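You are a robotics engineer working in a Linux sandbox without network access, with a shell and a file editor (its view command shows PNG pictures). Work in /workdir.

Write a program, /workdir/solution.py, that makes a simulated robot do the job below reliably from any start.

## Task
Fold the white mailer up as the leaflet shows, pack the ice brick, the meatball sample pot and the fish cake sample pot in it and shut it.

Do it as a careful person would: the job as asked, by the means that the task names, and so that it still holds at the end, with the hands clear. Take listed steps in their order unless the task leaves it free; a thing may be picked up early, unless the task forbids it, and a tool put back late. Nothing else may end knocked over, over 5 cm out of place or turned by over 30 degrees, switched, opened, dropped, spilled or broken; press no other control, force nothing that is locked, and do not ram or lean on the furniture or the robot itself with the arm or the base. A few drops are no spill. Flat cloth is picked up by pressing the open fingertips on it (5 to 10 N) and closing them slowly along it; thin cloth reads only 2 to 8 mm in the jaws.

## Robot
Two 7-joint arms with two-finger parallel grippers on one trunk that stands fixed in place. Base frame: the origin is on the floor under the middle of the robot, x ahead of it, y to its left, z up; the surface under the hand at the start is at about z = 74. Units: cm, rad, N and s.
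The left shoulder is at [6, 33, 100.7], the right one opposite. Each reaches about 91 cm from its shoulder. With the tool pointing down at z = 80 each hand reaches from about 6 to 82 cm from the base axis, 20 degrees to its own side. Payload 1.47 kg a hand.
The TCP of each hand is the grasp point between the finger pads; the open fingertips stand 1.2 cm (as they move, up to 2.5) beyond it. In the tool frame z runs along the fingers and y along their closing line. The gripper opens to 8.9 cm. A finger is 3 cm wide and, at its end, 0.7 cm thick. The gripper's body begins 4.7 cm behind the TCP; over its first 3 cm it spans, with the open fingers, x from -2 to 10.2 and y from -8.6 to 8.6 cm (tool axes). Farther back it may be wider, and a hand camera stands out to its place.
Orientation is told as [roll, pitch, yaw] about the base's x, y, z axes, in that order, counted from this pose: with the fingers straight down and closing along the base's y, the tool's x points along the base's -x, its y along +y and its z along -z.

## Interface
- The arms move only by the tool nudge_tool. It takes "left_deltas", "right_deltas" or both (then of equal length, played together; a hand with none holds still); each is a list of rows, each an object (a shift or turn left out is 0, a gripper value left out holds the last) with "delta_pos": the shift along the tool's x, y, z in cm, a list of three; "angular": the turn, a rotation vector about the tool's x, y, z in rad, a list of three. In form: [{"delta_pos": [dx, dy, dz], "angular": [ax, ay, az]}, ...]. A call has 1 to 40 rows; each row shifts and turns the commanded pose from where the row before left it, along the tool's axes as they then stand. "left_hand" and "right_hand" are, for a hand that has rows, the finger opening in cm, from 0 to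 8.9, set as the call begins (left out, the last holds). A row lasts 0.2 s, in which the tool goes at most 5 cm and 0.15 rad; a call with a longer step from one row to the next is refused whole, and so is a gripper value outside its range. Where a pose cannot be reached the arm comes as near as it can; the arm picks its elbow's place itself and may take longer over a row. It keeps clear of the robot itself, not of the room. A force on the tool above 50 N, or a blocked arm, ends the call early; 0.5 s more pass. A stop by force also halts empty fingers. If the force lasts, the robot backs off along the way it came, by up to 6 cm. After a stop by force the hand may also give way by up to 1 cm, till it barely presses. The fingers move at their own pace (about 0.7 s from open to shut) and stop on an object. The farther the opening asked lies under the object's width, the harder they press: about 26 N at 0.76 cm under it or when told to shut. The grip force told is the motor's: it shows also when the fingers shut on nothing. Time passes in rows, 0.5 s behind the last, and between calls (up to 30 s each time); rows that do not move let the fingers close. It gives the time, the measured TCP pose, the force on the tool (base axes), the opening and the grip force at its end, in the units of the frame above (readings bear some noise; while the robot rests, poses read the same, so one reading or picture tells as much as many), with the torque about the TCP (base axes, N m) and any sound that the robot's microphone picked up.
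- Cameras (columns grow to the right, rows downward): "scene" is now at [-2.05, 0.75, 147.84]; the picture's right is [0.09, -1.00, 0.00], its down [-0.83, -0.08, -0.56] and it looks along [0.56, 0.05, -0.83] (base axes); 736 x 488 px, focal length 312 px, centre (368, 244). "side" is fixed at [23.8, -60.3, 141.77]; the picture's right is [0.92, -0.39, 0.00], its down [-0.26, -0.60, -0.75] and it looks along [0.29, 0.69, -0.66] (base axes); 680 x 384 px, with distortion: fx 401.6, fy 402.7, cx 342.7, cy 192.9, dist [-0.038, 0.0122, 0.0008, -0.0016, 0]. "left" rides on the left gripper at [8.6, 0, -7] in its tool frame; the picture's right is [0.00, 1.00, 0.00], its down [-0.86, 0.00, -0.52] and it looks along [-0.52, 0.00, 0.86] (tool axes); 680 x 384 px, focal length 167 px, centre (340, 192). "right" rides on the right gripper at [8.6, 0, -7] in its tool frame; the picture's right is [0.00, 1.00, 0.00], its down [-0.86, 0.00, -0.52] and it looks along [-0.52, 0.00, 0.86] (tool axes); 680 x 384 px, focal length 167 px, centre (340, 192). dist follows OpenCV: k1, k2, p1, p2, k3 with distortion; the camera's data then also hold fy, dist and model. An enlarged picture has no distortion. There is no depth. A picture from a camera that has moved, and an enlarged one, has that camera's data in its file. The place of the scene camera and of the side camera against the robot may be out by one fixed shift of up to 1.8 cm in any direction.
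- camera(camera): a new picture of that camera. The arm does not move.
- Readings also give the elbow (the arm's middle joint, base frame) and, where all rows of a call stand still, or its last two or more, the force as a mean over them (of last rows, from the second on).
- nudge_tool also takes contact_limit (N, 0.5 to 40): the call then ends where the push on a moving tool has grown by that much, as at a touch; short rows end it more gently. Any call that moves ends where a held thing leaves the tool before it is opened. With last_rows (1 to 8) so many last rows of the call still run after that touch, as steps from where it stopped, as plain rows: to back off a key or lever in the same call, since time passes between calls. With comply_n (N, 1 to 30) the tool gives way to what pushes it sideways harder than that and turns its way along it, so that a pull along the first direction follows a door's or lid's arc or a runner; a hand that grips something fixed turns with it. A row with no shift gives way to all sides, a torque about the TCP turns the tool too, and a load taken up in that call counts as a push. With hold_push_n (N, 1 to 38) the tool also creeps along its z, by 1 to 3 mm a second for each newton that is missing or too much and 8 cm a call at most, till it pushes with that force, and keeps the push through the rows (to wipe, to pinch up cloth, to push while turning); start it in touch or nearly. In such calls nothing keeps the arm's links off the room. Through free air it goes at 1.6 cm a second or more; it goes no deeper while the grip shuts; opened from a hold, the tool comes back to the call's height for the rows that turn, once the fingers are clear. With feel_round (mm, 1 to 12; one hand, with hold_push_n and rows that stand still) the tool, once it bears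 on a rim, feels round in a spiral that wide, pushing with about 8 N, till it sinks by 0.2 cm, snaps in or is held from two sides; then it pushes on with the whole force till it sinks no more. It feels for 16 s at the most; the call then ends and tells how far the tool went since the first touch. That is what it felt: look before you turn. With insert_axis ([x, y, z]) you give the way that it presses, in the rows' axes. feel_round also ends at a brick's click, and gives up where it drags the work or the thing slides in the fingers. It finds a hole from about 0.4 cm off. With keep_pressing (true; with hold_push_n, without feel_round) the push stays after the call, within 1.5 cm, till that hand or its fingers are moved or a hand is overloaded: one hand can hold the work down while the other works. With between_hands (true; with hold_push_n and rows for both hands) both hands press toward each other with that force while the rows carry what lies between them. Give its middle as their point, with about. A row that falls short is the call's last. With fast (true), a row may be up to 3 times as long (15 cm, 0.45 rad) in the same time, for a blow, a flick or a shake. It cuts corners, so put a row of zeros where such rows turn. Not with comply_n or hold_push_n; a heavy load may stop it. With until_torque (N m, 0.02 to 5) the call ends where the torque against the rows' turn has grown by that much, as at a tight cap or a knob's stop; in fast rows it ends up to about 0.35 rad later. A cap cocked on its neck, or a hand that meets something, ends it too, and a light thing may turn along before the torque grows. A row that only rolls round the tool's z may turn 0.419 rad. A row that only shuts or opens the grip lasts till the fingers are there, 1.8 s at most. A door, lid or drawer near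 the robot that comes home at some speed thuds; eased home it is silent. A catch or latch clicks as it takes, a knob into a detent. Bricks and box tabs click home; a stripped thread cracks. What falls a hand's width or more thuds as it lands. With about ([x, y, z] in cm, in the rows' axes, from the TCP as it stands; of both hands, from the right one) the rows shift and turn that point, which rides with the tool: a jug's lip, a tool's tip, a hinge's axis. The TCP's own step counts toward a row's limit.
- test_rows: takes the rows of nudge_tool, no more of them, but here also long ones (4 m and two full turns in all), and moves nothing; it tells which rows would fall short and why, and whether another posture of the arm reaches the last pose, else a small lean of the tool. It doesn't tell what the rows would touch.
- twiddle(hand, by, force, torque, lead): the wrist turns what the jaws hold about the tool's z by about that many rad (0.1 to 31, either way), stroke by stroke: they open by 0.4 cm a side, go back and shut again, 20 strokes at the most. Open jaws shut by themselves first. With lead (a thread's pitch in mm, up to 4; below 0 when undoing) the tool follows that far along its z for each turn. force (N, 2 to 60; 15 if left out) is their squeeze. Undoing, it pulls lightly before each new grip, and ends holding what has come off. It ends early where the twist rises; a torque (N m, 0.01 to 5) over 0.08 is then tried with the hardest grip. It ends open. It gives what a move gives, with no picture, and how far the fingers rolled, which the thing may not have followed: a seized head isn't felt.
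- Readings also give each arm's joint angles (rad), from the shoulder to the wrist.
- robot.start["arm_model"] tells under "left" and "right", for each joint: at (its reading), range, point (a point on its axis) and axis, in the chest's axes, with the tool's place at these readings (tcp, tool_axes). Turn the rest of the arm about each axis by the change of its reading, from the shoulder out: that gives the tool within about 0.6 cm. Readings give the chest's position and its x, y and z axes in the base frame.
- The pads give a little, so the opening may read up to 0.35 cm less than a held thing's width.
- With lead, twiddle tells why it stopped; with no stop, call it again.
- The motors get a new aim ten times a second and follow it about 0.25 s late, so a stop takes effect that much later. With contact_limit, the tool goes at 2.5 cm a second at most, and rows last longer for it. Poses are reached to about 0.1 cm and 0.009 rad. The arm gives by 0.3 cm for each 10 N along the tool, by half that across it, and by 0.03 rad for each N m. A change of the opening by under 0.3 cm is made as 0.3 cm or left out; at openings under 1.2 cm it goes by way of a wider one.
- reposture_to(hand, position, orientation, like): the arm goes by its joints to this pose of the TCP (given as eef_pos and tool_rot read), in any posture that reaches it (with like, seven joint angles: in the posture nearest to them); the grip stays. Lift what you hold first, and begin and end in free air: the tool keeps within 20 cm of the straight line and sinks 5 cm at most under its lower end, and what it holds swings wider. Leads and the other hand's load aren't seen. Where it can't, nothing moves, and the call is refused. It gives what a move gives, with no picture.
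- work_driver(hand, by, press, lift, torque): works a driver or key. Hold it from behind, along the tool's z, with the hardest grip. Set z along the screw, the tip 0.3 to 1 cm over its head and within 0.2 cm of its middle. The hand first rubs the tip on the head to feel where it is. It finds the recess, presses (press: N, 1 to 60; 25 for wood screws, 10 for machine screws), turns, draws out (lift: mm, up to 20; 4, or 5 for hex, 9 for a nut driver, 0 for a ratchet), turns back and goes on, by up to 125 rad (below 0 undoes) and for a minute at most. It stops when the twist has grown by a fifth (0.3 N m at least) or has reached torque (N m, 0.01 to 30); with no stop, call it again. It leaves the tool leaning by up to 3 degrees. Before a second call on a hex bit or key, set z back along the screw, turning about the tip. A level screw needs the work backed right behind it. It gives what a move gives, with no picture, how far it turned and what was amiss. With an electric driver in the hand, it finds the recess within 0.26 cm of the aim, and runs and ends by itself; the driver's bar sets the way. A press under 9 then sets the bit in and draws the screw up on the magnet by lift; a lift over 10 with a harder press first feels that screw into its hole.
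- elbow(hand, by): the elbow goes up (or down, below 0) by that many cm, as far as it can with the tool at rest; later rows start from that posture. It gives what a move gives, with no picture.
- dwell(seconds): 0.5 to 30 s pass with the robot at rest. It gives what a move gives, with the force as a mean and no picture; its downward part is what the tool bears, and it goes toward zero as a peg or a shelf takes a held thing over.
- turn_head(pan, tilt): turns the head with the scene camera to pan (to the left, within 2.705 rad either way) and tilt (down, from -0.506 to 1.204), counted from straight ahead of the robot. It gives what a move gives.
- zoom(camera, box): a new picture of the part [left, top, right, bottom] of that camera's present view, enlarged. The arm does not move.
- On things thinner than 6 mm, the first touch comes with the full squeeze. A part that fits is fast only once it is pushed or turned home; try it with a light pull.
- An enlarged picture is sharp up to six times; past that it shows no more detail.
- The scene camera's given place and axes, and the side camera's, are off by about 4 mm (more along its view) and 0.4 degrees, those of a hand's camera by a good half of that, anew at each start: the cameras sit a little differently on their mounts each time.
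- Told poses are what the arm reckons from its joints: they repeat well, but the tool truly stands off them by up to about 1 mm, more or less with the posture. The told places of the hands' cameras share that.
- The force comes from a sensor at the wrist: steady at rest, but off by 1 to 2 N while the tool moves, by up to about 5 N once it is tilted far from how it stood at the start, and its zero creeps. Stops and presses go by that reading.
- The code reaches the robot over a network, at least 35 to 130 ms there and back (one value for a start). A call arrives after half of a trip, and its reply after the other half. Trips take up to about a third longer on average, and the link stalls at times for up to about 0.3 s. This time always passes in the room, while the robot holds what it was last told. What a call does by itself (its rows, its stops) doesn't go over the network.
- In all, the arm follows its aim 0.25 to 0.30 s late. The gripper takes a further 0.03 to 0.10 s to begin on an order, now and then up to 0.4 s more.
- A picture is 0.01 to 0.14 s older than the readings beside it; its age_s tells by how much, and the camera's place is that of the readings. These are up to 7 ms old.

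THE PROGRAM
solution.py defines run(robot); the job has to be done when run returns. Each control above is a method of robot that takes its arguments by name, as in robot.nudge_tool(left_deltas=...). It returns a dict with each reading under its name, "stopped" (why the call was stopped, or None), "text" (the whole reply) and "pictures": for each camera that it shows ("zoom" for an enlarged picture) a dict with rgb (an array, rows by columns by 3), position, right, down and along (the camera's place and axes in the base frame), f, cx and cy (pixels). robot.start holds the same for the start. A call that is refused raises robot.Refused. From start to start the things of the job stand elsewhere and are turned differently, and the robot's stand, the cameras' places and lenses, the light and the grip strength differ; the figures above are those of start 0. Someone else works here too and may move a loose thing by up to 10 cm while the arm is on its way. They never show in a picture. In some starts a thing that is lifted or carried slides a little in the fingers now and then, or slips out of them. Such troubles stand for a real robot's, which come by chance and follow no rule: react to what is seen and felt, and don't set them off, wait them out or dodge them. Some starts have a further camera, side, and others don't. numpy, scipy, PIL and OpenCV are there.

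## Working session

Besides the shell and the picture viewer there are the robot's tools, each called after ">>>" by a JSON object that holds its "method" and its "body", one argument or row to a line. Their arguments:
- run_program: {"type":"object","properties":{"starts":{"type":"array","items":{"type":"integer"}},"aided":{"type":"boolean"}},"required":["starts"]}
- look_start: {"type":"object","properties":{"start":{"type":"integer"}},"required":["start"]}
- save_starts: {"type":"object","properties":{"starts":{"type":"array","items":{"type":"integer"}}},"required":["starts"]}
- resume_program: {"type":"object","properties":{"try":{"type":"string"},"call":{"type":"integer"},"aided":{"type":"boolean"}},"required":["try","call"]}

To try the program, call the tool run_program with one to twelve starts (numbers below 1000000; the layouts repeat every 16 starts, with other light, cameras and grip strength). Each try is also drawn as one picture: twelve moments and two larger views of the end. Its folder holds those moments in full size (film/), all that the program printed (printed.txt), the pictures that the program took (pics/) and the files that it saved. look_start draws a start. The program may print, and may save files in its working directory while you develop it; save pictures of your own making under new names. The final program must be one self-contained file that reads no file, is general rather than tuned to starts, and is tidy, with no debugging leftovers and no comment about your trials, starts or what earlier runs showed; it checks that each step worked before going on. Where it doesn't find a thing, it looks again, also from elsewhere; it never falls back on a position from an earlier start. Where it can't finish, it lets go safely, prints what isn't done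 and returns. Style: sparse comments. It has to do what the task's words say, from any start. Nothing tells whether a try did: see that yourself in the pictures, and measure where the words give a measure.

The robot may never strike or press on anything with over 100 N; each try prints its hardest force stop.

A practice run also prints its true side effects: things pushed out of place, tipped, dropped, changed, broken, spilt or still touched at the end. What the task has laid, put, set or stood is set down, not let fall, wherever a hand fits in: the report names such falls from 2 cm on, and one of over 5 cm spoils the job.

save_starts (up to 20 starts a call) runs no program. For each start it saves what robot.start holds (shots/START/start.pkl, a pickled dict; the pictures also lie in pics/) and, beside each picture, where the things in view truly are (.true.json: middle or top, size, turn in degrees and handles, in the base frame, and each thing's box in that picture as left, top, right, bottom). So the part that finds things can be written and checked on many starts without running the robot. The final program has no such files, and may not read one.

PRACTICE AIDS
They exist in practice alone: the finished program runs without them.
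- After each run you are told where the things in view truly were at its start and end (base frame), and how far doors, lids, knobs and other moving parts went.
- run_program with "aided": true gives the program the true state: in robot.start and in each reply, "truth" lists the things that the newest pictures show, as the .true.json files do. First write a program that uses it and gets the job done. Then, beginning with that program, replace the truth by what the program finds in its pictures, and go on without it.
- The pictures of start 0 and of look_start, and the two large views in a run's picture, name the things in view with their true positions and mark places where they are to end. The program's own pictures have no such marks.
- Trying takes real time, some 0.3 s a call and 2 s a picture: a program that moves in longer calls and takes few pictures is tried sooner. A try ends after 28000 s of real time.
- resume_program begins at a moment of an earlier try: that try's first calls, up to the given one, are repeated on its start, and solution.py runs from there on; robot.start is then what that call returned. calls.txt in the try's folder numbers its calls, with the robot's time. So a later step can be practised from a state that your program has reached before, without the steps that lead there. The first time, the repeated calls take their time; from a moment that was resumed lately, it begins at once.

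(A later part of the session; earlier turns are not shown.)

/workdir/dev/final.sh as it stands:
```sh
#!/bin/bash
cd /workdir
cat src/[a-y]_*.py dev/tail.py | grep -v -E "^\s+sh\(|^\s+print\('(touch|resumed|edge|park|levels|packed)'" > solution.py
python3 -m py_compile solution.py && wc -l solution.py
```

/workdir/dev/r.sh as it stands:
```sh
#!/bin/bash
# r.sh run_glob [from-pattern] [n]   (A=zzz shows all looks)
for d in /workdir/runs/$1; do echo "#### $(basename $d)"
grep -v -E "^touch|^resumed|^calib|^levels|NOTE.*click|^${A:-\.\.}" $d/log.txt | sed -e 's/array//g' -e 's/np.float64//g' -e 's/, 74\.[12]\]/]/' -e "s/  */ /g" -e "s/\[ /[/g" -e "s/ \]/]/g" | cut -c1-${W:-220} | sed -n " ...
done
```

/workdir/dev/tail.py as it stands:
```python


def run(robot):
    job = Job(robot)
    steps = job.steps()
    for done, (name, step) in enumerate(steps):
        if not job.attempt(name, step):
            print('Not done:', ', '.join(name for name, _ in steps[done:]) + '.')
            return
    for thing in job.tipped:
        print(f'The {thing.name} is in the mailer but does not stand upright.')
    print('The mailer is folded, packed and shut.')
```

>>> {"method": "run_program", "body": {
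  "starts": [2017,2032],
  "aided": true
}}

```text
start 2017: the program ran to its end; ended at 995 s after 554 calls; force stops 0; side effects: none; picture: runs/089_start2017/film.png
truly, at the start (base frame, cm): white mailer middle [64.6, 7.7, 74.1], turned 136.0 degrees; ice brick middle [64.8, -22.5, 75.0], turned 145.0 degrees; white mailer inside top [64.3, 7.4, 74.3], turned 136.0 degrees; meatball sample pot middle [61.4, 36.9, 75.1], turned 132.0 degrees; fish cake sample pot middle [57.6, 28.7, 75.1], turned 109.0 degrees; white mailer right inner wall middle [51.7, 20.1, 74.1], turned to 0.0 degrees (shut 90.0, open 0.0); white mailer right wall top middle [53.8, 18.1, 74.1], turned to -0.0 degrees (shut 90.0, open 0.0); white mailer tuck flap middle [48.8, -8.7, 74.1], turned to -0.0 degrees (shut 90.0, open 0.0); white mailer right front ear middle [61.8, 21.0, 74.1], turned to -0.0 degrees (shut 90.0, open 0.0); white mailer right outer wall middle [56.0, 16.0, 74.1], turned to -0.0 degrees (shut 90.0, open 0.0); white mailer lid middle [53.9, -3.4, 74.1], turned to -0.0 degrees (shut 90.0, open 0.0); white mailer right lid wing middle [46.6, 3.5, 74.1], turned to 0.0 degrees (shut 90.0, open 0.0); white mailer left lid wing middle [61.1, -10.5, 74.1], turned to 0.0 degrees (shut 90.0, open 0.0); white mailer right back ear middle [51.2, 10.0, 74.1], turned to 0.0 degrees (shut 90.0, open 0.0); white mailer back wall middle [59.2, 2.1, 74.1], turned to -0.0 degrees (shut 90.0, open 0.0); white mailer left back ear middle [67.4, -5.6, 74.1], turned to 0.0 degrees (shut 90.0, open 0.0)
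truly, at the end (base frame, cm): white mailer middle [53.4, 0.2, 74.1], turned 88.0 degrees; ice brick middle [52.8, -4.0, 75.3], turned 90.0 degrees; white mailer inside top [53.0, 0.3, 74.3], turned 88.0 degrees; meatball sample pot middle [51.0, 2.3, 75.4], turned 99.0 degrees; fish cake sample pot middle [55.0, 4.3, 75.4], turned 108.0 degrees; white mailer right wall top middle [53.8, 9.3, 79.5], turned to 89.3 degrees (shut 90.0, open 0.0); white mailer left wall top middle [53.1, -8.8, 79.5], turned to 88.9 degrees (shut 90.0, open 0.0); white mailer right back ear middle [50.9, 9.3, 76.6], turned to 89.4 degrees (shut 90.0, open 0.0); white mailer left back ear middle [50.2, -8.7, 76.6], turned to 89.4 degrees (shut 90.0, open 0.0); white mailer right outer wall middle [53.8, 9.6, 76.8], turned to 89.5 degrees (shut 90.0, open 0.0); white mailer left outer wall middle [53.1, -9.1, 76.8], turned to 89.5 degrees (shut 90.0, open 0.0); white mailer right inner wall middle [53.7, 8.9, 76.9], turned to 89.9 degrees (shut 90.0, open 0.0); white mailer right lid wing middle [53.7, 8.3, 77.3], turned to 93.4 degrees (shut 90.0, open 0.0); white mailer left inner wall middle [53.1, -8.4, 76.9], turned to 90.4 degrees (shut 90.0, open 0.0); white mailer left lid wing middle [53.1, -7.8, 77.3], turned to 95.8 degrees (shut 90.0, open 0.0); white mailer left front ear middle [56.0, -8.9, 76.7], turned to 89.4 degrees (shut 90.0, open 0.0)
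truly, parts that move: white mailer right inner wall turns from 90 (shut) to 0 (open) degrees: 0 at the start, 0 to 107.9 on the way, 89.9 at the end; white mailer right wall top turns from 90 (shut) to 0 (open) degrees: -0 at the start, -0 to 99.2 on the way, 89.3 at the end; white mailer tuck flap turns from 90 (shut) to 0 (open) degrees: -0 at the start, -0.1 to 126.5 on the way, 88.3 at the end; white mailer right front ear turns from 90 (shut) to 0 (open) degrees: -0 at the start, -0 to 153.1 on the way, 89.4 at the end; white mailer right outer wall turns from 90 (shut) to 0 (open) degrees: -0 at the start, -0 to 90.5 on the way, 89.5 at the end; white mailer lid turns from 90 (shut) to 0 (open) degrees: -0 at the start, -0.5 to 91.2 on the way, 91.2 at the end; white mailer right lid wing turns from 90 (shut) to 0 (open) degrees: 0 at the start, 0 to 157.2 on the way, 93.4 at the end; white mailer left lid wing turns from 90 (shut) to 0 (open) degrees: 0 at the start, -0.7 to 161.3 on the way, 95.8 at the end

start 2032: the program ran to its end; ended at 988 s after 578 calls; force stops 0; side effects: none; picture: runs/089_start2032/film.png
truly, at the start (base frame, cm): white mailer middle [52.0, 7.2, 74.1], turned 99.0 degrees; ice brick middle [47.2, -28.3, 75.0], turned 64.0 degrees; white mailer inside top [51.6, 7.1, 74.3], turned 99.0 degrees; meatball sample pot middle [39.6, 48.1, 75.1], turned -134.0 degrees; fish cake sample pot middle [42.9, 34.2, 75.1], turned 141.0 degrees; white mailer left back ear middle [46.2, -5.1, 74.1], turned to 0.0 degrees (shut 90.0, open 0.0); white mailer left lid wing middle [38.2, -5.2, 74.1], turned to 0.0 degrees (shut 90.0, open 0.0); white mailer left wall top middle [54.3, -7.6, 74.1], turned to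 -0.0 degrees (shut 90.0, open 0.0); white mailer left outer wall middle [53.9, -4.7, 74.1], turned to -0.0 degrees (shut 90.0, open 0.0); white mailer left inner wall middle [54.7, -10.5, 74.1], turned to -0.0 degrees (shut 90.0, open 0.0); white mailer right inner wall middle [49.3, 24.9, 74.1], turned to 0.0 degrees (shut 90.0, open 0.0); white mailer back wall middle [44.3, 6.0, 74.1], turned to -0.0 degrees (shut 90.0, open 0.0); white mailer lid middle [36.8, 4.8, 74.1], turned to -0.0 degrees (shut 90.0, open 0.0); white mailer right wall top middle [49.8, 22.0, 74.1], turned to -0.0 degrees (shut 90.0, open 0.0); white mailer left front ear middle [61.3, -2.8, 74.1], turned to -0.0 degrees (shut 90.0, open 0.0); white mailer right back ear middle [42.8, 17.1, 74.1], turned to 0.0 degrees (shut 90.0, open 0.0)
truly, at the end (base frame, cm): white mailer middle [46.5, -0.2, 74.1], turned 88.0 degrees; ice brick middle [45.8, -4.3, 75.3], turned 88.0 degrees; white mailer inside top [46.1, -0.1, 74.3], turned 88.0 degrees; meatball sample pot middle [43.9, 1.9, 75.4], turned -167.0 degrees; fish cake sample pot middle [48.0, 3.9, 75.4], turned 138.0 degrees; white mailer left wall top middle [46.2, -9.2, 79.5], turned to 90.2 degrees (shut 90.0, open 0.0); white mailer right wall top middle [46.8, 8.9, 79.5], turned to 87.4 degrees (shut 90.0, open 0.0); white mailer left back ear middle [43.4, -9.1, 76.6], turned to 89.4 degrees (shut 90.0, open 0.0); white mailer left outer wall middle [46.2, -9.5, 76.8], turned to 89.5 degrees (shut 90.0, open 0.0); white mailer right back ear middle [44.0, 9.0, 76.6], turned to 89.4 degrees (shut 90.0, open 0.0); white mailer right outer wall middle [46.8, 9.2, 76.8], turned to 89.5 degrees (shut 90.0, open 0.0); white mailer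 left inner wall middle [46.2, -8.8, 76.9], turned to 89.0 degrees (shut 90.0, open 0.0); white mailer left lid wing middle [46.2, -8.1, 77.3], turned to 98.4 degrees (shut 90.0, open 0.0); white mailer right inner wall middle [46.8, 8.5, 76.9], turned to 91.8 degrees (shut 90.0, open 0.0); white mailer right lid wing middle [46.8, 7.9, 77.3], turned to 95.0 degrees (shut 90.0, open 0.0); white mailer left front ear middle [49.2, -9.3, 76.7], turned to 89.4 degrees (shut 90.0, open 0.0)
truly, parts that move: white mailer left back ear turns from 90 (shut) to 0 (open) degrees: 0 at the start, -27.8 to 156 on the way, 89.4 at the end; white mailer left lid wing turns from 90 (shut) to 0 (open) degrees: 0 at the start, -0.4 to 165.4 on the way, 98.4 at the end; white mailer left wall top turns from 90 (shut) to 0 (open) degrees: -0 at the start, -0 to 99.2 on the way, 90.2 at the end; white mailer left outer wall turns from 90 (shut) to 0 (open) degrees: -0 at the start, -0 to 90.5 on the way, 89.5 at the end; white mailer left inner wall turns from 90 (shut) to 0 (open) degrees: -0 at the start, -0 to 109.3 on the way, 89 at the end; white mailer right inner wall turns from 90 (shut) to 0 (open) degrees: 0 at the start, 0 to 108.1 on the way, 91.8 at the end; white mailer back wall turns from 90 (shut) to 0 (open) degrees: -0 at the start, -0 to 147.9 on the way, 91.4 at the end; white mailer lid turns from 90 (shut) to 0 (open) degrees: -0 at the start, -0.5 to 91.2 on the way, 91.2 at the end
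```

```bash
cd /workdir; dev/r.sh '089*' | grep -v -E "^(park|edge|packed)" | cut -c1-200 | head -70; dev/final.sh; cp solution.py dev/final_v5.py.txt; grep -n "print(\|#" solution.py; python3 -m pyflakes solution.py 2>&1 | head
```

```text
#### 089_start2017
== things:0 
== make_room:8 
== blank_out:46 back_wall:101 front_wall:131 mailer:157 left_ears:166 right_ears:195 right_wall:224 
!! 228 look [52.81 -0.04] 90.4 q=0.55 err [-0.09 0.06] 0.4 BW=77(79?)[32/52] FW=78(75?)[26/26] LOW=-4(0)[24/40] LIW=13(-0)[51/92] 
!! 288 look [52.64 0.09] 90.0 q=0.66 err [-0.16 -0.01] 0.0 BW=88(88?)[35/52] FW=90(90?)[117/128] LOW=89(90)[16/51] LIW=84(90)[13/22] 
== left_wall:288 
!! STRAYED -3 -7 -25
!! 311 look [49.53 -6.99] 64.7 q=0.56 err [-0.17 0.01] -0.3 BW=88(88?)[33/44] FW=89(90)[50/76] ROW=-2(1?)[31/42] RIW=6(-0)[77/91] 
!! 324 look [52.84 0.12] 89.7 q=0.66 err [-0.16 0.02] -0.3 BW=88(89?)[41/52] FW=90(90?)[112/128] ROW=-2(1)[30/37] RIW=5(-0)[83/93] 
!! 377 look [52.8 0.13] 89.8 q=0.63 err [-0.1 0.03] -0.2 BW=89(89?)[47/52] FW=91(90?)[117/128] ROW=89(90)[22/41] RIW=83(90)[13/22] 
== ice_brick:377 
== sample_pot:399 
== sample_pot:420 
== lid_flaps:442 
!! STRAYED 2 5 40
!! 465 look [54.79 4.55] 128.6 q=0.53 err [-0.01 0.05] -0.4 lid=2(1)[5/8] TF=-2(-0)[38/64] RLW=1(0)[17/40] LLW=0(0)[33/40] 
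== lid:519 
!! 528 look [52.67 0.17] 90.6 q=0.69 err [-0.23 0.07] 0.6 lid=-9(1)[18/36] 
DONE 995.3
#### 089_start2032
== things:0 
== make_room:8 
== blank_out:34 back_wall:90 front_wall:123 mailer:148 left_ears:157 right_ears:188 
!! STRAYED 6 -5 25
!! 211 look [51.87 -5.24] 115.8 q=0.69 err [-0.03 0.06] 0.8 BW=76(78)[19/36] FW=77(76?)[87/108] LBE=-9(-10)[29/54] LFE=0(-0)[37/54] 
== right_wall:249 
!! 312 look [45.72 0.18] 90.9 q=0.68 err [-0.08 0.08] -0.1 BW=87(88?)[11/52] FW=91(90?)[89/128] LOW=87(90)[41/51] LIW=78(91)[17/22] 
== left_wall:312 
!! 368 look [45.6 0.09] 90.4 q=0.66 err [-0.1 0.09] -0.6 BW=88(89?)[20/52] FW=91(90?)[104/128] ROW=88(90)[31/41] RIW=66(92)[12/22] 
== ice_brick:368 
== sample_pot:390 
!! STRAYED -2 7 -30
!! 413 look [43.43 6.61] 60.2 q=0.54 err [-0.17 0.01] 0.2 
== sample_pot:443 
== lid_flaps:466 
486 SING left 9.9 [0.03 0.49 -0.37 2.48 1.32 1.79 -2.99]
== lid:511 
!! STRAYED 5 4 28
!! 534 look [50.41 4.29] 119.6 q=0.70 err [-0.19 0.09] 0.6 lid=-1(1)[8/22] TF=76(75)[100/118] 
DONE 987.9
1686 solution.py
15:STIFFNESS = 22.  # of the arm, N/cm
16:TIP = 2.43      # shut fingertips beyond the TCP
57:# A pose is [x, y, z of the shut fingertips, yaw, lean about x, lean about y].
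226:            # Card that was touched by both fingers counts as held: go on from where the call ended.
417:        # Card is brighter than its own cut edge, and from the head flat card is brighter than the table.
681:    # The arm gives outward under load, so the push is aimed toward the shoulder.
757:    # The blank lags behind the fingers, so they turn farther than it has to.
1035:# Where each thing is lowered and where it is then slid to (u, v), the hand's lean, and its grip ahead of the middle.
1188:    # The holder's fingertip overhangs the wall and would catch the lid.
1355:                print(f'The {thing.name} slipped out of the fingers.')
1672:                print(f'Trying to {name}: {trouble}.')
1682:            print('Not done:', ', '.join(name for name, _ in steps[done:]) + '.')
1685:        print(f'The {thing.name} is in the mailer but does not stand upright.')
1686:    print('The mailer is folded, packed and shut.')
python3.13: No module named pyflakes
```

>>> {"method": "run_program", "body": {
  "starts": [3020,3021,3022,3023,3024,3025,3026,3027,3028,3029,3030,3031]
}}

```text
start 3020: the program ran to its end; ended at 903 s after 513 calls; force stops 0; side effects: none; picture: runs/090_start3020/film.png
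truly, at the start (base frame, cm): white mailer middle [44.2, 3.7, 74.1], turned -1.0 degrees; ice brick middle [48.2, -25.8, 75.0], turned -89.0 degrees; white mailer inside top [44.2, 4.1, 74.3], turned -1.0 degrees; meatball sample pot middle [48.3, 36.9, 75.1], turned -32.0 degrees; fish cake sample pot middle [33.8, 36.5, 75.1], turned 129.0 degrees; white mailer right front ear middle [55.3, -4.1, 74.1], turned to -0.0 degrees (shut 90.0, open 0.0); white mailer front wall middle [44.1, -4.1, 74.1], turned to 0.0 degrees (shut 90.0, open 0.0); white mailer right outer wall middle [56.2, 3.5, 74.1], turned to -0.0 degrees (shut 90.0, open 0.0); white mailer right wall top middle [59.1, 3.5, 74.1], turned to -0.0 degrees (shut 90.0, open 0.0); white mailer right inner wall middle [62.0, 3.5, 74.1], turned to -0.0 degrees (shut 90.0, open 0.0); white mailer right back ear middle [55.5, 11.2, 74.1], turned to 0.0 degrees (shut 90.0, open 0.0); white mailer left front ear middle [32.8, -3.8, 74.1], turned to -0.0 degrees (shut 90.0, open 0.0); leaflet middle [82.5, -0.1, 87.3], turned -79.0 degrees; white mailer back wall middle [44.2, 11.5, 74.1], turned to -0.0 degrees (shut 90.0, open 0.0); white mailer tuck flap middle [44.4, 26.4, 74.1], turned to -0.0 degrees (shut 90.0, open 0.0); white mailer left lid wing middle [34.2, 19.3, 74.1], turned to 0.0 degrees (shut 90.0, open 0.0)
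truly, at the end (base frame, cm): white mailer middle [46.9, 0.2, 74.1], turned 91.0 degrees; ice brick middle [46.7, -3.9, 75.3], turned -89.0 degrees; white mailer inside top [46.5, 0.2, 74.3], turned 91.0 degrees; meatball sample pot middle [44.5, 2.1, 75.4], turned -29.0 degrees; fish cake sample pot middle [48.3, 4.6, 75.4], turned 131.0 degrees; white mailer right wall top middle [46.8, 9.3, 79.5], turned to 88.4 degrees (shut 90.0, open 0.0); white mailer left wall top middle [47.0, -8.8, 79.4], turned to 94.8 degrees (shut 90.0, open 0.0); white mailer right back ear middle [44.0, 9.2, 76.6], turned to 89.4 degrees (shut 90.0, open 0.0); white mailer right outer wall middle [46.8, 9.6, 76.8], turned to 89.5 degrees (shut 90.0, open 0.0); white mailer left back ear middle [44.1, -8.8, 76.6], turned to 89.5 degrees (shut 90.0, open 0.0); white mailer left outer wall middle [47.0, -9.1, 76.8], turned to 89.5 degrees (shut 90.0, open 0.0); white mailer right inner wall middle [46.8, 8.9, 76.9], turned to 90.8 degrees (shut 90.0, open 0.0); white mailer right lid wing middle [46.8, 8.4, 77.3], turned to 92.2 degrees (shut 90.0, open 0.0); white mailer left inner wall middle [47.0, -8.4, 76.8], turned to 84.4 degrees (shut 90.0, open 0.0); white mailer right front ear middle [49.8, 9.3, 76.7], turned to 89.4 degrees (shut 90.0, open 0.0); white mailer left lid wing middle [46.9, -7.7, 77.3], turned to 96.4 degrees (shut 90.0, open 0.0)
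truly, parts that move: white mailer right front ear turns from 90 (shut) to 0 (open) degrees: -0 at the start, -0.3 to 153.6 on the way, 89.4 at the end; white mailer front wall turns from 90 (shut) to 0 (open) degrees: 0 at the start, 0 to 131.9 on the way, 89 at the end; white mailer right outer wall turns from 90 (shut) to 0 (open) degrees: -0 at the start, -0 to 90.5 on the way, 89.5 at the end; white mailer right wall top turns from 90 (shut) to 0 (open) degrees: -0 at the start, -0 to 99.4 on the way, 88.4 at the end; white mailer right inner wall turns from 90 (shut) to 0 (open) degrees: -0 at the start, -0 to 108.5 on the way, 90.8 at the end; white mailer right back ear turns from 90 (shut) to 0 (open) degrees: 0 at the start, -25 to 155.9 on the way, 89.4 at the end; white mailer left front ear turns from 90 (shut) to 0 (open) degrees: -0 at the start, -0 to 156.5 on the way, 89.4 at the end; white mailer back wall turns from 90 (shut) to 0 (open) degrees: -0 at the start, -0.1 to 146.8 on the way, 91.4 at the end
The ice brick slipped out of the fingers.
The mailer is folded, packed and shut.

start 3021: the program ran to its end; ended at 856 s after 503 calls; force stops 0; side effects: none; picture: runs/090_start3021/film.png
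truly, at the start (base frame, cm): white mailer middle [57.7, -10.3, 74.1], turned -21.0 degrees; ice brick middle [58.3, -39.4, 75.0], turned 16.0 degrees; white mailer inside top [57.8, -9.9, 74.3], turned -21.0 degrees; meatball sample pot middle [46.0, 18.8, 75.1], turned -147.0 degrees; fish cake sample pot middle [55.9, 20.4, 75.1], turned -178.0 degrees; white mailer left lid wing middle [53.7, 7.8, 74.1], turned to 0.0 degrees (shut 90.0, open 0.0); white mailer left back ear middle [49.8, 0.8, 74.1], turned to 0.0 degrees (shut 90.0, open 0.0); white mailer left inner wall middle [40.9, -4.0, 74.1], turned to -0.0 degrees (shut 90.0, open 0.0); white mailer left wall top middle [43.6, -5.1, 74.1], turned to -0.0 degrees (shut 90.0, open 0.0); white mailer left outer wall middle [46.4, -6.1, 74.1], turned to -0.0 degrees (shut 90.0, open 0.0); white mailer lid middle [63.1, 4.1, 74.1], turned to -0.0 degrees (shut 90.0, open 0.0); white mailer tuck flap middle [65.6, 11.0, 74.1], turned to -0.0 degrees (shut 90.0, open 0.0); white mailer back wall middle [60.4, -3.0, 74.1], turned to -0.0 degrees (shut 90.0, open 0.0); white mailer left front ear middle [44.5, -13.6, 74.1], turned to -0.0 degrees (shut 90.0, open 0.0); white mailer front wall middle [54.9, -17.6, 74.1], turned to 0.0 degrees (shut 90.0, open 0.0); white mailer right lid wing middle [72.6, 0.7, 74.1], turned to 0.0 degrees (shut 90.0, open 0.0)
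truly, at the end (base frame, cm): white mailer middle [48.2, -0.2, 74.1], turned 88.0 degrees; ice brick middle [47.4, -4.8, 75.3], turned 88.0 degrees; white mailer inside top [47.8, -0.2, 74.3], turned 88.0 degrees; meatball sample pot middle [45.7, 1.6, 75.4], turned -104.0 degrees; fish cake sample pot middle [49.7, 3.8, 75.4], turned -179.0 degrees; white mailer left wall top middle [48.0, -9.3, 79.4], turned to 90.9 degrees (shut 90.0, open 0.0); white mailer right wall top middle [48.5, 8.8, 79.4], turned to 90.5 degrees (shut 90.0, open 0.0); white mailer left back ear middle [45.1, -9.2, 76.6], turned to 89.4 degrees (shut 90.0, open 0.0); white mailer left outer wall middle [48.0, -9.6, 76.8], turned to 89.5 degrees (shut 90.0, open 0.0); white mailer right back ear middle [45.7, 8.9, 76.6], turned to 89.4 degrees (shut 90.0, open 0.0); white mailer right outer wall middle [48.5, 9.1, 76.8], turned to 89.5 degrees (shut 90.0, open 0.0); white mailer left inner wall middle [48.0, -8.9, 76.9], turned to 88.3 degrees (shut 90.0, open 0.0); white mailer left lid wing middle [48.0, -8.3, 77.3], turned to 94.0 degrees (shut 90.0, open 0.0); white mailer right inner wall middle [48.5, 8.4, 76.9], turned to 88.7 degrees (shut 90.0, open 0.0); white mailer right lid wing middle [48.4, 7.9, 77.3], turned to 90.5 degrees (shut 90.0, open 0.0); white mailer left front ear middle [50.9, -9.3, 76.7], turned to 89.4 degrees (shut 90.0, open 0.0)
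truly, parts that move: white mailer left lid wing turns from 90 (shut) to 0 (open) degrees: 0 at the start, -0.5 to 158.3 on the way, 94 at the end; white mailer left back ear turns from 90 (shut) to 0 (open) degrees: 0 at the start, -24.2 to 154.4 on the way, 89.4 at the end; white mailer left inner wall turns from 90 (shut) to 0 (open) degrees: -0 at the start, -0 to 108.2 on the way, 88.3 at the end; white mailer left wall top turns from 90 (shut) to 0 (open) degrees: -0 at the start, -0 to 99.4 on the way, 90.9 at the end; white mailer left outer wall turns from 90 (shut) to 0 (open) degrees: -0 at the start, -0.1 to 90.5 on the way, 89.5 at the end; white mailer lid turns from 90 (shut) to 0 (open) degrees: -0 at the start, -0.3 to 91.2 on the way, 91.2 at the end; white mailer tuck flap turns from 90 (shut) to 0 (open) degrees: -0 at the start, -0 to 125.8 on the way, 88.3 at the end; white mailer back wall turns from 90 (shut) to 0 (open) degrees: -0 at the start, -0 to 146.5 on the way, 91.4 at the end
The mailer is folded, packed and shut.

start 3022: the program ran to its end; ended at 862 s after 496 calls; force stops 0; side effects: none; picture: runs/090_start3022/film.png
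truly, at the start (base frame, cm): white mailer middle [41.3, 1.4, 74.1], turned -90.0 degrees; ice brick middle [39.2, -34.6, 75.0], turned 115.0 degrees; white mailer inside top [41.7, 1.4, 74.3], turned -90.0 degrees; meatball sample pot middle [49.0, 31.0, 75.1], turned 112.0 degrees; fish cake sample pot middle [29.5, 22.3, 75.1], turned -35.0 degrees; white mailer right wall top middle [41.3, -13.6, 74.1], turned to -0.0 degrees (shut 90.0, open 0.0); white mailer right outer wall middle [41.3, -10.6, 74.1], turned to -0.0 degrees (shut 90.0, open 0.0); white mailer right inner wall middle [41.3, -16.5, 74.1], turned to 0.0 degrees (shut 90.0, open 0.0); white mailer right back ear middle [48.9, -9.8, 74.1], turned to 0.0 degrees (shut 90.0, open 0.0); white mailer right front ear middle [33.6, -9.8, 74.1], turned to -0.0 degrees (shut 90.0, open 0.0); white mailer right lid wing middle [56.8, -8.7, 74.1], turned to 0.0 degrees (shut 90.0, open 0.0); white mailer left inner wall middle [41.3, 19.3, 74.1], turned to -0.0 degrees (shut 90.0, open 0.0); white mailer left wall top middle [41.3, 16.4, 74.1], turned to -0.0 degrees (shut 90.0, open 0.0); white mailer back wall middle [49.1, 1.4, 74.1], turned to -0.0 degrees (shut 90.0, open 0.0); white mailer left back ear middle [49.0, 12.6, 74.1], turned to 0.0 degrees (shut 90.0, open 0.0); white mailer left outer wall middle [41.3, 13.4, 74.1], turned to -0.0 degrees (shut 90.0, open 0.0)
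truly, at the end (base frame, cm): white mailer middle [45.8, 0.0, 74.1], turned 89.0 degrees; ice brick middle [45.2, -4.1, 75.3], turned 89.0 degrees; white mailer inside top [45.4, 0.1, 74.3], turned 89.0 degrees; meatball sample pot middle [43.3, 2.0, 75.4], turned 112.0 degrees; fish cake sample pot middle [47.3, 4.2, 75.4], turned -37.0 degrees; white mailer right wall top middle [46.0, 9.1, 79.5], turned to 88.1 degrees (shut 90.0, open 0.0); white mailer left wall top middle [45.5, -9.0, 79.4], turned to 93.1 degrees (shut 90.0, open 0.0); white mailer right back ear middle [43.1, 9.1, 76.6], turned to 89.4 degrees (shut 90.0, open 0.0); white mailer right outer wall middle [46.0, 9.4, 76.8], turned to 89.5 degrees (shut 90.0, open 0.0); white mailer left outer wall middle [45.5, -9.3, 76.8], turned to 89.5 degrees (shut 90.0, open 0.0); white mailer left back ear middle [42.7, -8.9, 76.6], turned to 89.4 degrees (shut 90.0, open 0.0); white mailer right inner wall middle [46.0, 8.7, 76.9], turned to 91.1 degrees (shut 90.0, open 0.0); white mailer left inner wall middle [45.5, -8.6, 76.8], turned to 86.1 degrees (shut 90.0, open 0.0); white mailer right lid wing middle [45.9, 8.1, 77.3], turned to 94.1 degrees (shut 90.0, open 0.0); white mailer left lid wing middle [45.5, -7.9, 77.3], turned to 96.5 degrees (shut 90.0, open 0.0); white mailer left front ear middle [48.5, -9.0, 76.7], turned to 89.4 degrees (shut 90.0, open 0.0)
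truly, parts that move: white mailer right wall top turns from 90 (shut) to 0 (open) degrees: -0 at the start, -0 to 99.4 on the way, 88.1 at the end; white mailer right outer wall turns from 90 (shut) to 0 (open) degrees: -0 at the start, -0 to 90.5 on the way, 89.5 at the end; white mailer right inner wall turns from 90 (shut) to 0 (open) degrees: 0 at the start, 0 to 108.4 on the way, 91.1 at the end; white mailer right back ear turns from 90 (shut) to 0 (open) degrees: 0 at the start, -23.8 to 157.3 on the way, 89.4 at the end; white mailer right front ear turns from 90 (shut) to 0 (open) degrees: -0 at the start, -0 to 156.6 on the way, 89.4 at the end; white mailer right lid wing turns from 90 (shut) to 0 (open) degrees: 0 at the start, 0 to 158.3 on the way, 94.1 at the end; white mailer left inner wall turns from 90 (shut) to 0 (open) degrees: -0 at the start, -0 to 109.5 on the way, 86.1 at the end; white mailer left wall top turns from 90 (shut) to 0 (open) degrees: -0 at the start, -0 to 99.1 on the way, 93.1 at the end
The mailer is folded, packed and shut.

start 3023: the program ran to its end; ended at 898 s after 502 calls; force stops 0; side effects: none; picture: runs/090_start3023/film.png
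truly, at the start (base frame, cm): white mailer middle [60.1, 4.2, 74.1], turned 62.0 degrees; ice brick middle [55.9, -28.0, 75.0], turned -68.0 degrees; white mailer inside top [59.7, 4.4, 74.3], turned 62.0 degrees; meatball sample pot middle [60.4, 32.4, 75.1], turned 102.0 degrees; fish cake sample pot middle [39.5, 31.7, 75.1], turned 82.0 degrees; white mailer right lid wing middle [51.2, 20.5, 74.1], turned to 0.0 degrees (shut 90.0, open 0.0); white mailer tuck flap middle [40.1, 15.0, 74.1], turned to -0.0 degrees (shut 90.0, open 0.0); white mailer lid middle [46.5, 11.5, 74.1], turned to -0.0 degrees (shut 90.0, open 0.0); white mailer right back ear middle [58.7, 17.7, 74.1], turned to 0.0 degrees (shut 90.0, open 0.0); white mailer left inner wall middle [51.6, -11.5, 74.1], turned to -0.0 degrees (shut 90.0, open 0.0); white mailer left back ear middle [48.0, -2.0, 74.1], turned to 0.0 degrees (shut 90.0, open 0.0); white mailer left wall top middle [53.0, -9.0, 74.1], turned to -0.0 degrees (shut 90.0, open 0.0); white mailer left outer wall middle [54.4, -6.4, 74.1], turned to -0.0 degrees (shut 90.0, open 0.0); white mailer left lid wing middle [41.6, 2.7, 74.1], turned to 0.0 degrees (shut 90.0, open 0.0); white mailer back wall middle [53.2, 7.9, 74.1], turned to -0.0 degrees (shut 90.0, open 0.0); white mailer left front ear middle [61.5, -9.3, 74.1], turned to -0.0 degrees (shut 90.0, open 0.0)
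truly, at the end (base frame, cm): white mailer middle [47.1, -0.6, 74.1], turned 87.0 degrees; ice brick middle [46.6, -4.8, 75.3], turned -92.0 degrees; white mailer inside top [46.7, -0.5, 74.3], turned 87.0 degrees; meatball sample pot middle [44.6, 1.5, 75.4], turned 129.0 degrees; fish cake sample pot middle [48.7, 3.6, 75.4], turned 78.0 degrees; white mailer left wall top middle [46.7, -9.6, 79.5], turned to 88.9 degrees (shut 90.0, open 0.0); white mailer right wall top middle [47.6, 8.4, 79.5], turned to 88.7 degrees (shut 90.0, open 0.0); white mailer left back ear middle [43.8, -9.4, 76.6], turned to 89.4 degrees (shut 90.0, open 0.0); white mailer left outer wall middle [46.7, -9.9, 76.8], turned to 89.5 degrees (shut 90.0, open 0.0); white mailer left inner wall middle [46.7, -9.2, 76.9], turned to 90.3 degrees (shut 90.0, open 0.0); white mailer left lid wing middle [46.7, -8.7, 77.3], turned to 91.9 degrees (shut 90.0, open 0.0); white mailer right back ear middle [44.7, 8.6, 76.6], turned to 89.4 degrees (shut 90.0, open 0.0); white mailer right outer wall middle [47.6, 8.8, 76.8], turned to 89.5 degrees (shut 90.0, open 0.0); white mailer left front ear middle [49.6, -9.7, 76.7], turned to 89.4 degrees (shut 90.0, open 0.0); white mailer right inner wall middle [47.6, 8.1, 76.9], turned to 90.5 degrees (shut 90.0, open 0.0); white mailer right lid wing middle [47.5, 7.7, 77.3], turned to 88.8 degrees (shut 90.0, open 0.0)
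truly, parts that move: white mailer right lid wing turns from 90 (shut) to 0 (open) degrees: 0 at the start, 0 to 147.2 on the way, 88.8 at the end; white mailer tuck flap turns from 90 (shut) to 0 (open) degrees: -0 at the start, -0 to 125.9 on the way, 88.3 at the end; white mailer lid turns from 90 (shut) to 0 (open) degrees: -0 at the start, -0.6 to 91.2 on the way, 91.2 at the end; white mailer right back ear turns from 90 (shut) to 0 (open) degrees: 0 at the start, -25.2 to 153.8 on the way, 89.4 at the end; white mailer left inner wall turns from 90 (shut) to 0 (open) degrees: -0 at the start, -0 to 108.3 on the way, 90.3 at the end; white mailer left back ear turns from 90 (shut) to 0 (open) degrees: 0 at the start, -25.2 to 152.5 on the way, 89.4 at the end; white mailer left wall top turns from 90 (shut) to 0 (open) degrees: -0 at the start, -0 to 99.1 on the way, 88.9 at the end; white mailer left outer wall turns from 90 (shut) to 0 (open) degrees: -0 at the start, -0 to 90.5 on the way, 89.5 at the end
The mailer is folded, packed and shut.

start 3024: the program ran to its end; ended at 869 s after 486 calls; force stops 0; side effects: none; picture: runs/090_start3024/film.png
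truly, at the start (base frame, cm): white mailer middle [52.0, 7.2, 74.1], turned 99.0 degrees; ice brick middle [47.2, -28.3, 75.0], turned 64.0 degrees; white mailer inside top [51.6, 7.1, 74.3], turned 99.0 degrees; meatball sample pot middle [39.6, 48.1, 75.1], turned -134.0 degrees; fish cake sample pot middle [42.9, 34.2, 75.1], turned 141.0 degrees; white mailer left back ear middle [46.2, -5.1, 74.1], turned to 0.0 degrees (shut 90.0, open 0.0); white mailer right inner wall middle [49.3, 24.9, 74.1], turned to 0.0 degrees (shut 90.0, open 0.0); white mailer left lid wing middle [38.2, -5.2, 74.1], turned to 0.0 degrees (shut 90.0, open 0.0); white mailer left wall top middle [54.3, -7.6, 74.1], turned to -0.0 degrees (shut 90.0, open 0.0); white mailer left outer wall middle [53.9, -4.7, 74.1], turned to -0.0 degrees (shut 90.0, open 0.0); white mailer left inner wall middle [54.7, -10.5, 74.1], turned to -0.0 degrees (shut 90.0, open 0.0); white mailer right wall top middle [49.8, 22.0, 74.1], turned to -0.0 degrees (shut 90.0, open 0.0); white mailer back wall middle [44.3, 6.0, 74.1], turned to -0.0 degrees (shut 90.0, open 0.0); white mailer lid middle [36.8, 4.8, 74.1], turned to -0.0 degrees (shut 90.0, open 0.0); white mailer right outer wall middle [50.2, 19.0, 74.1], turned to -0.0 degrees (shut 90.0, open 0.0); white mailer left front ear middle [61.3, -2.8, 74.1], turned to -0.0 degrees (shut 90.0, open 0.0)
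truly, at the end (base frame, cm): white mailer middle [46.7, 0.3, 74.1], turned 86.0 degrees; ice brick middle [46.1, -3.9, 75.3], turned 86.0 degrees; white mailer inside top [46.3, 0.3, 74.3], turned 86.0 degrees; fish cake sample pot middle [48.3, 4.5, 75.4], turned 136.0 degrees; white mailer right wall top middle [47.2, 9.3, 79.5], turned to 89.7 degrees (shut 90.0, open 0.0); white mailer left wall top middle [46.1, -8.7, 79.5], turned to 88.9 degrees (shut 90.0, open 0.0); white mailer right back ear middle [44.4, 9.4, 76.6], turned to 89.4 degrees (shut 90.0, open 0.0); white mailer right outer wall middle [47.3, 9.6, 76.8], turned to 89.5 degrees (shut 90.0, open 0.0); white mailer left outer wall middle [46.1, -9.1, 76.8], turned to 89.5 degrees (shut 90.0, open 0.0); white mailer left back ear middle [43.3, -8.5, 76.6], turned to 89.4 degrees (shut 90.0, open 0.0); white mailer right inner wall middle [47.2, 8.9, 76.9], turned to 89.6 degrees (shut 90.0, open 0.0); white mailer right lid wing middle [47.1, 8.3, 77.3], turned to 95.4 degrees (shut 90.0, open 0.0); white mailer left inner wall middle [46.1, -8.3, 76.9], turned to 90.3 degrees (shut 90.0, open 0.0); white mailer left lid wing middle [46.1, -7.7, 77.3], turned to 97.1 degrees (shut 90.0, open 0.0); white mailer left front ear middle [49.1, -8.9, 76.7], turned to 89.4 degrees (shut 90.0, open 0.0); white mailer right front ear middle [50.2, 9.1, 76.7], turned to 89.4 degrees (shut 90.0, open 0.0)
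truly, parts that move: white mailer left back ear turns from 90 (shut) to 0 (open) degrees: 0 at the start, -24.4 to 157.6 on the way, 89.4 at the end; white mailer right inner wall turns from 90 (shut) to 0 (open) degrees: 0 at the start, 0 to 108.5 on the way, 89.6 at the end; white mailer left lid wing turns from 90 (shut) to 0 (open) degrees: 0 at the start, -0.9 to 163.2 on the way, 97.1 at the end; white mailer left wall top turns from 90 (shut) to 0 (open) degrees: -0 at the start, -0 to 99.1 on the way, 88.9 at the end; white mailer left outer wall turns from 90 (shut) to 0 (open) degrees: -0 at the start, -0 to 90.5 on the way, 89.5 at the end; white mailer left inner wall turns from 90 (shut) to 0 (open) degrees: -0 at the start, -0 to 106.5 on the way, 90.3 at the end; white mailer right wall top turns from 90 (shut) to 0 (open) degrees: -0 at the start, -0 to 99.3 on the way, 89.7 at the end; white mailer back wall turns from 90 (shut) to 0 (open) degrees: -0 at the start, -0 to 146.6 on the way, 91.4 at the end
The mailer is folded, packed and shut.

start 3025: the program ran to its end; ended at 846 s after 496 calls; force stops 0; side effects: none; picture: runs/090_start3025/film.png
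truly, at the start (base frame, cm): white mailer middle [64.6, 7.7, 74.1], turned 136.0 degrees; ice brick middle [64.8, -22.5, 75.0], turned 145.0 degrees; white mailer inside top [64.3, 7.4, 74.3], turned 136.0 degrees; meatball sample pot middle [61.4, 36.9, 75.1], turned 132.0 degrees; fish cake sample pot middle [57.6, 28.7, 75.1], turned 109.0 degrees; white mailer right inner wall middle [51.7, 20.1, 74.1], turned to 0.0 degrees (shut 90.0, open 0.0); white mailer right wall top middle [53.8, 18.1, 74.1], turned to -0.0 degrees (shut 90.0, open 0.0); white mailer right outer wall middle [56.0, 16.0, 74.1], turned to -0.0 degrees (shut 90.0, open 0.0); white mailer right front ear middle [61.8, 21.0, 74.1], turned to -0.0 degrees (shut 90.0, open 0.0); white mailer right back ear middle [51.2, 10.0, 74.1], turned to 0.0 degrees (shut 90.0, open 0.0); white mailer right lid wing middle [46.6, 3.5, 74.1], turned to 0.0 degrees (shut 90.0, open 0.0); white mailer tuck flap middle [48.8, -8.7, 74.1], turned to -0.0 degrees (shut 90.0, open 0.0); white mailer front wall middle [70.0, 13.3, 74.1], turned to 0.0 degrees (shut 90.0, open 0.0); white mailer back wall middle [59.2, 2.1, 74.1], turned to -0.0 degrees (shut 90.0, open 0.0); white mailer lid middle [53.9, -3.4, 74.1], turned to -0.0 degrees (shut 90.0, open 0.0); white mailer left lid wing middle [61.1, -10.5, 74.1], turned to 0.0 degrees (shut 90.0, open 0.0)
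truly, at the end (base frame, cm): white mailer middle [54.0, 0.5, 74.1], turned 90.0 degrees; ice brick middle [53.4, -4.0, 75.3], turned 91.0 degrees; white mailer inside top [53.6, 0.5, 74.3], turned 90.0 degrees; meatball sample pot middle [51.3, 2.3, 75.4], turned 100.0 degrees; fish cake sample pot middle [55.2, 4.6, 75.4], turned 109.0 degrees; white mailer right wall top middle [54.0, 9.5, 79.5], turned to 89.2 degrees (shut 90.0, open 0.0); white mailer left wall top middle [54.0, -8.6, 79.5], turned to 87.4 degrees (shut 90.0, open 0.0); white mailer right back ear middle [51.1, 9.5, 76.6], turned to 89.4 degrees (shut 90.0, open 0.0); white mailer right outer wall middle [54.0, 9.8, 76.8], turned to 89.5 degrees (shut 90.0, open 0.0); white mailer left back ear middle [51.2, -8.6, 76.6], turned to 89.4 degrees (shut 90.0, open 0.0); white mailer right inner wall middle [54.0, 9.1, 76.9], turned to 90.0 degrees (shut 90.0, open 0.0); white mailer right lid wing middle [53.9, 8.6, 77.3], turned to 93.1 degrees (shut 90.0, open 0.0); white mailer left outer wall middle [54.0, -8.9, 76.8], turned to 89.5 degrees (shut 90.0, open 0.0); white mailer left inner wall middle [54.0, -8.2, 76.9], turned to 91.8 degrees (shut 90.0, open 0.0); white mailer left lid wing middle [54.0, -7.7, 77.3], turned to 92.1 degrees (shut 90.0, open 0.0); white mailer right front ear middle [56.9, 9.5, 76.7], turned to 89.4 degrees (shut 90.0, open 0.0)
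truly, parts that move: white mailer right inner wall turns from 90 (shut) to 0 (open) degrees: 0 at the start, 0 to 108.3 on the way, 90 at the end; white mailer right wall top turns from 90 (shut) to 0 (open) degrees: -0 at the start, -0 to 99.3 on the way, 89.2 at the end; white mailer right outer wall turns from 90 (shut) to 0 (open) degrees: -0 at the start, -0 to 90.5 on the way, 89.5 at the end; white mailer right front ear turns from 90 (shut) to 0 (open) degrees: -0 at the start, -0 to 154.3 on the way, 89.4 at the end; white mailer right back ear turns from 90 (shut) to 0 (open) degrees: 0 at the start, -20.4 to 157.3 on the way, 89.4 at the end; white mailer right lid wing turns from 90 (shut) to 0 (open) degrees: 0 at the start, 0 to 156.9 on the way, 93.1 at the end; white mailer tuck flap turns from 90 (shut) to 0 (open) degrees: -0 at the start, -0.1 to 126.4 on the way, 88.3 at the end; white mailer front wall turns from 90 (shut) to 0 (open) degrees: 0 at the start, 0 to 127.7 on the way, 89 at the end
The mailer is folded, packed and shut.

start 3026: the program ran to its end; ended at 873 s after 490 calls; force stops 0; side effects: none; picture: runs/090_start3026/film.png
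truly, at the start (base frame, cm): white mailer middle [58.2, 0.4, 74.1], turned -33.0 degrees; ice brick middle [46.6, -21.0, 75.0], turned -139.0 degrees; white mailer inside top [58.5, 0.8, 74.3], turned -33.0 degrees; meatball sample pot middle [57.7, 32.4, 75.1], turned 135.0 degrees; fish cake sample pot middle [39.6, 27.7, 75.1], turned -141.0 degrees; white mailer front wall middle [54.0, -6.1, 74.1], turned to 0.0 degrees (shut 90.0, open 0.0); white mailer left front ear middle [44.7, 0.2, 74.1], turned to -0.0 degrees (shut 90.0, open 0.0); white mailer right front ear middle [63.4, -12.1, 74.1], turned to -0.0 degrees (shut 90.0, open 0.0); white mailer left outer wall middle [48.2, 7.0, 74.1], turned to -0.0 degrees (shut 90.0, open 0.0); white mailer left wall top middle [45.7, 8.7, 74.1], turned to -0.0 degrees (shut 90.0, open 0.0); white mailer right outer wall middle [68.3, -6.2, 74.1], turned to -0.0 degrees (shut 90.0, open 0.0); white mailer left inner wall middle [43.3, 10.3, 74.1], turned to -0.0 degrees (shut 90.0, open 0.0); white mailer right wall top middle [70.8, -7.8, 74.1], turned to -0.0 degrees (shut 90.0, open 0.0); white mailer back wall middle [62.6, 7.0, 74.1], turned to -0.0 degrees (shut 90.0, open 0.0); white mailer left back ear middle [53.1, 13.0, 74.1], turned to 0.0 degrees (shut 90.0, open 0.0); white mailer right inner wall middle [73.2, -9.4, 74.1], turned to 0.0 degrees (shut 90.0, open 0.0)
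truly, at the end (base frame, cm): white mailer middle [46.7, 0.4, 74.1], turned 87.0 degrees; ice brick middle [46.1, -3.7, 75.3], turned -93.0 degrees; white mailer inside top [46.3, 0.4, 74.3], turned 87.0 degrees; meatball sample pot middle [44.3, 2.4, 75.4], turned 163.0 degrees; fish cake sample pot middle [48.3, 4.7, 75.4], turned -142.0 degrees; white mailer right wall top middle [47.2, 9.4, 79.5], turned to 88.0 degrees (shut 90.0, open 0.0); white mailer left wall top middle [46.3, -8.7, 79.5], turned to 89.2 degrees (shut 90.0, open 0.0); white mailer right back ear middle [44.3, 9.5, 76.6], turned to 89.4 degrees (shut 90.0, open 0.0); white mailer right outer wall middle [47.2, 9.7, 76.8], turned to 89.5 degrees (shut 90.0, open 0.0); white mailer left outer wall middle [46.3, -9.0, 76.8], turned to 89.5 degrees (shut 90.0, open 0.0); white mailer left back ear middle [43.5, -8.5, 76.6], turned to 89.4 degrees (shut 90.0, open 0.0); white mailer right inner wall middle [47.1, 9.0, 76.9], turned to 91.2 degrees (shut 90.0, open 0.0); white mailer right lid wing middle [47.1, 8.5, 77.3], turned to 90.5 degrees (shut 90.0, open 0.0); white mailer left inner wall middle [46.3, -8.3, 76.9], turned to 90.0 degrees (shut 90.0, open 0.0); white mailer left lid wing middle [46.3, -7.6, 77.3], turned to 96.6 degrees (shut 90.0, open 0.0); white mailer right front ear middle [50.1, 9.2, 76.7], turned to 89.4 degrees (shut 90.0, open 0.0)
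truly, parts that move: white mailer front wall turns from 90 (shut) to 0 (open) degrees: 0 at the start, 0 to 130.6 on the way, 89 at the end; white mailer left front ear turns from 90 (shut) to 0 (open) degrees: -0 at the start, -0 to 151.8 on the way, 89.4 at the end; white mailer right front ear turns from 90 (shut) to 0 (open) degrees: -0 at the start, -0.1 to 153.1 on the way, 89.4 at the end; white mailer left outer wall turns from 90 (shut) to 0 (open) degrees: -0 at the start, -0 to 90.5 on the way, 89.5 at the end; white mailer left wall top turns from 90 (shut) to 0 (open) degrees: -0 at the start, -0 to 99.2 on the way, 89.2 at the end; white mailer right outer wall turns from 90 (shut) to 0 (open) degrees: -0 at the start, -0 to 90.5 on the way, 89.5 at the end; white mailer left inner wall turns from 90 (shut) to 0 (open) degrees: -0 at the start, -0 to 109.1 on the way, 90 at the end; white mailer right wall top turns from 90 (shut) to 0 (open) degrees: -0 at the start, -0 to 99.4 on the way, 88 at the end
The mailer is folded, packed and shut.

start 3027: the program ran to its end; ended at 870 s after 500 calls; force stops 0; side effects: none; picture: runs/090_start3027/film.png
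truly, at the start (base frame, cm): white mailer middle [38.8, -4.6, 74.1], turned -67.0 degrees; ice brick middle [39.5, -27.9, 75.0], turned -95.0 degrees; white mailer inside top [39.2, -4.5, 74.3], turned -67.0 degrees; meatball sample pot middle [60.1, 22.6, 75.1], turned -88.0 degrees; fish cake sample pot middle [47.7, 18.6, 75.1], turned -61.0 degrees; white mailer right wall top middle [44.7, -18.4, 74.1], turned to -0.0 degrees (shut 90.0, open 0.0); white mailer right outer wall middle [43.6, -15.7, 74.1], turned to -0.0 degrees (shut 90.0, open 0.0); white mailer right inner wall middle [45.9, -21.1, 74.1], turned to 0.0 degrees (shut 90.0, open 0.0); white mailer right front ear middle [36.2, -18.0, 74.1], turned to -0.0 degrees (shut 90.0, open 0.0); white mailer right back ear middle [50.3, -11.9, 74.1], turned to 0.0 degrees (shut 90.0, open 0.0); white mailer left back ear middle [41.4, 8.7, 74.1], turned to 0.0 degrees (shut 90.0, open 0.0); white mailer left lid wing middle [49.1, 10.8, 74.1], turned to 0.0 degrees (shut 90.0, open 0.0); white mailer left inner wall middle [31.8, 11.8, 74.1], turned to -0.0 degrees (shut 90.0, open 0.0); white mailer front wall middle [31.7, -7.7, 74.1], turned to 0.0 degrees (shut 90.0, open 0.0); white mailer left wall top middle [32.9, 9.1, 74.1], turned to -0.0 degrees (shut 90.0, open 0.0); white mailer left outer wall middle [34.1, 6.4, 74.1], turned to -0.0 degrees (shut 90.0, open 0.0)
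truly, at the end (base frame, cm): white mailer middle [45.0, 0.4, 74.1], turned 88.0 degrees; ice brick middle [44.5, -3.8, 75.3], turned -93.0 degrees; white mailer inside top [44.6, 0.4, 74.3], turned 88.0 degrees; meatball sample pot middle [42.5, 2.3, 75.4], turned -75.0 degrees; fish cake sample pot middle [46.6, 4.5, 75.4], turned -64.0 degrees; white mailer right wall top middle [45.4, 9.4, 79.5], turned to 89.3 degrees (shut 90.0, open 0.0); white mailer left wall top middle [44.7, -8.6, 79.5], turned to 89.3 degrees (shut 90.0, open 0.0); white mailer right back ear middle [42.6, 9.5, 76.6], turned to 89.4 degrees (shut 90.0, open 0.0); white mailer right outer wall middle [45.4, 9.7, 76.8], turned to 89.5 degrees (shut 90.0, open 0.0); white mailer left outer wall middle [44.6, -9.0, 76.8], turned to 89.5 degrees (shut 90.0, open 0.0); white mailer right inner wall middle [45.4, 9.0, 76.9], turned to 89.9 degrees (shut 90.0, open 0.0); white mailer left back ear middle [41.8, -8.5, 76.6], turned to 89.4 degrees (shut 90.0, open 0.0); white mailer right lid wing middle [45.3, 8.5, 77.3], turned to 93.3 degrees (shut 90.0, open 0.0); white mailer left inner wall middle [44.7, -8.3, 76.9], turned to 89.9 degrees (shut 90.0, open 0.0); white mailer right front ear middle [48.4, 9.3, 76.7], turned to 89.4 degrees (shut 90.0, open 0.0); white mailer left lid wing middle [44.7, -7.5, 77.3], turned to 99.9 degrees (shut 90.0, open 0.0)
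truly, parts that move: white mailer right wall top turns from 90 (shut) to 0 (open) degrees: -0 at the start, -0 to 99.2 on the way, 89.3 at the end; white mailer right outer wall turns from 90 (shut) to 0 (open) degrees: -0 at the start, -0 to 90.5 on the way, 89.5 at the end; white mailer right inner wall turns from 90 (shut) to 0 (open) degrees: 0 at the start, 0 to 107.1 on the way, 89.9 at the end; white mailer right front ear turns from 90 (shut) to 0 (open) degrees: -0 at the start, -0.3 to 154 on the way, 89.4 at the end; white mailer right back ear turns from 90 (shut) to 0 (open) degrees: 0 at the start, -27.8 to 160.1 on the way, 89.4 at the end; white mailer left back ear turns from 90 (shut) to 0 (open) degrees: 0 at the start, -27.8 to 157.9 on the way, 89.4 at the end; white mailer left lid wing turns from 90 (shut) to 0 (open) degrees: 0 at the start, -1 to 167.9 on the way, 99.9 at the end; white mailer left inner wall turns from 90 (shut) to 0 (open) degrees: -0 at the start, -0 to 107 on the way, 89.9 at the end
The mailer is folded, packed and shut.

start 3028: the program ran to its end; ended at 849 s after 487 calls; force stops 0; side effects: none; picture: runs/090_start3028/film.png
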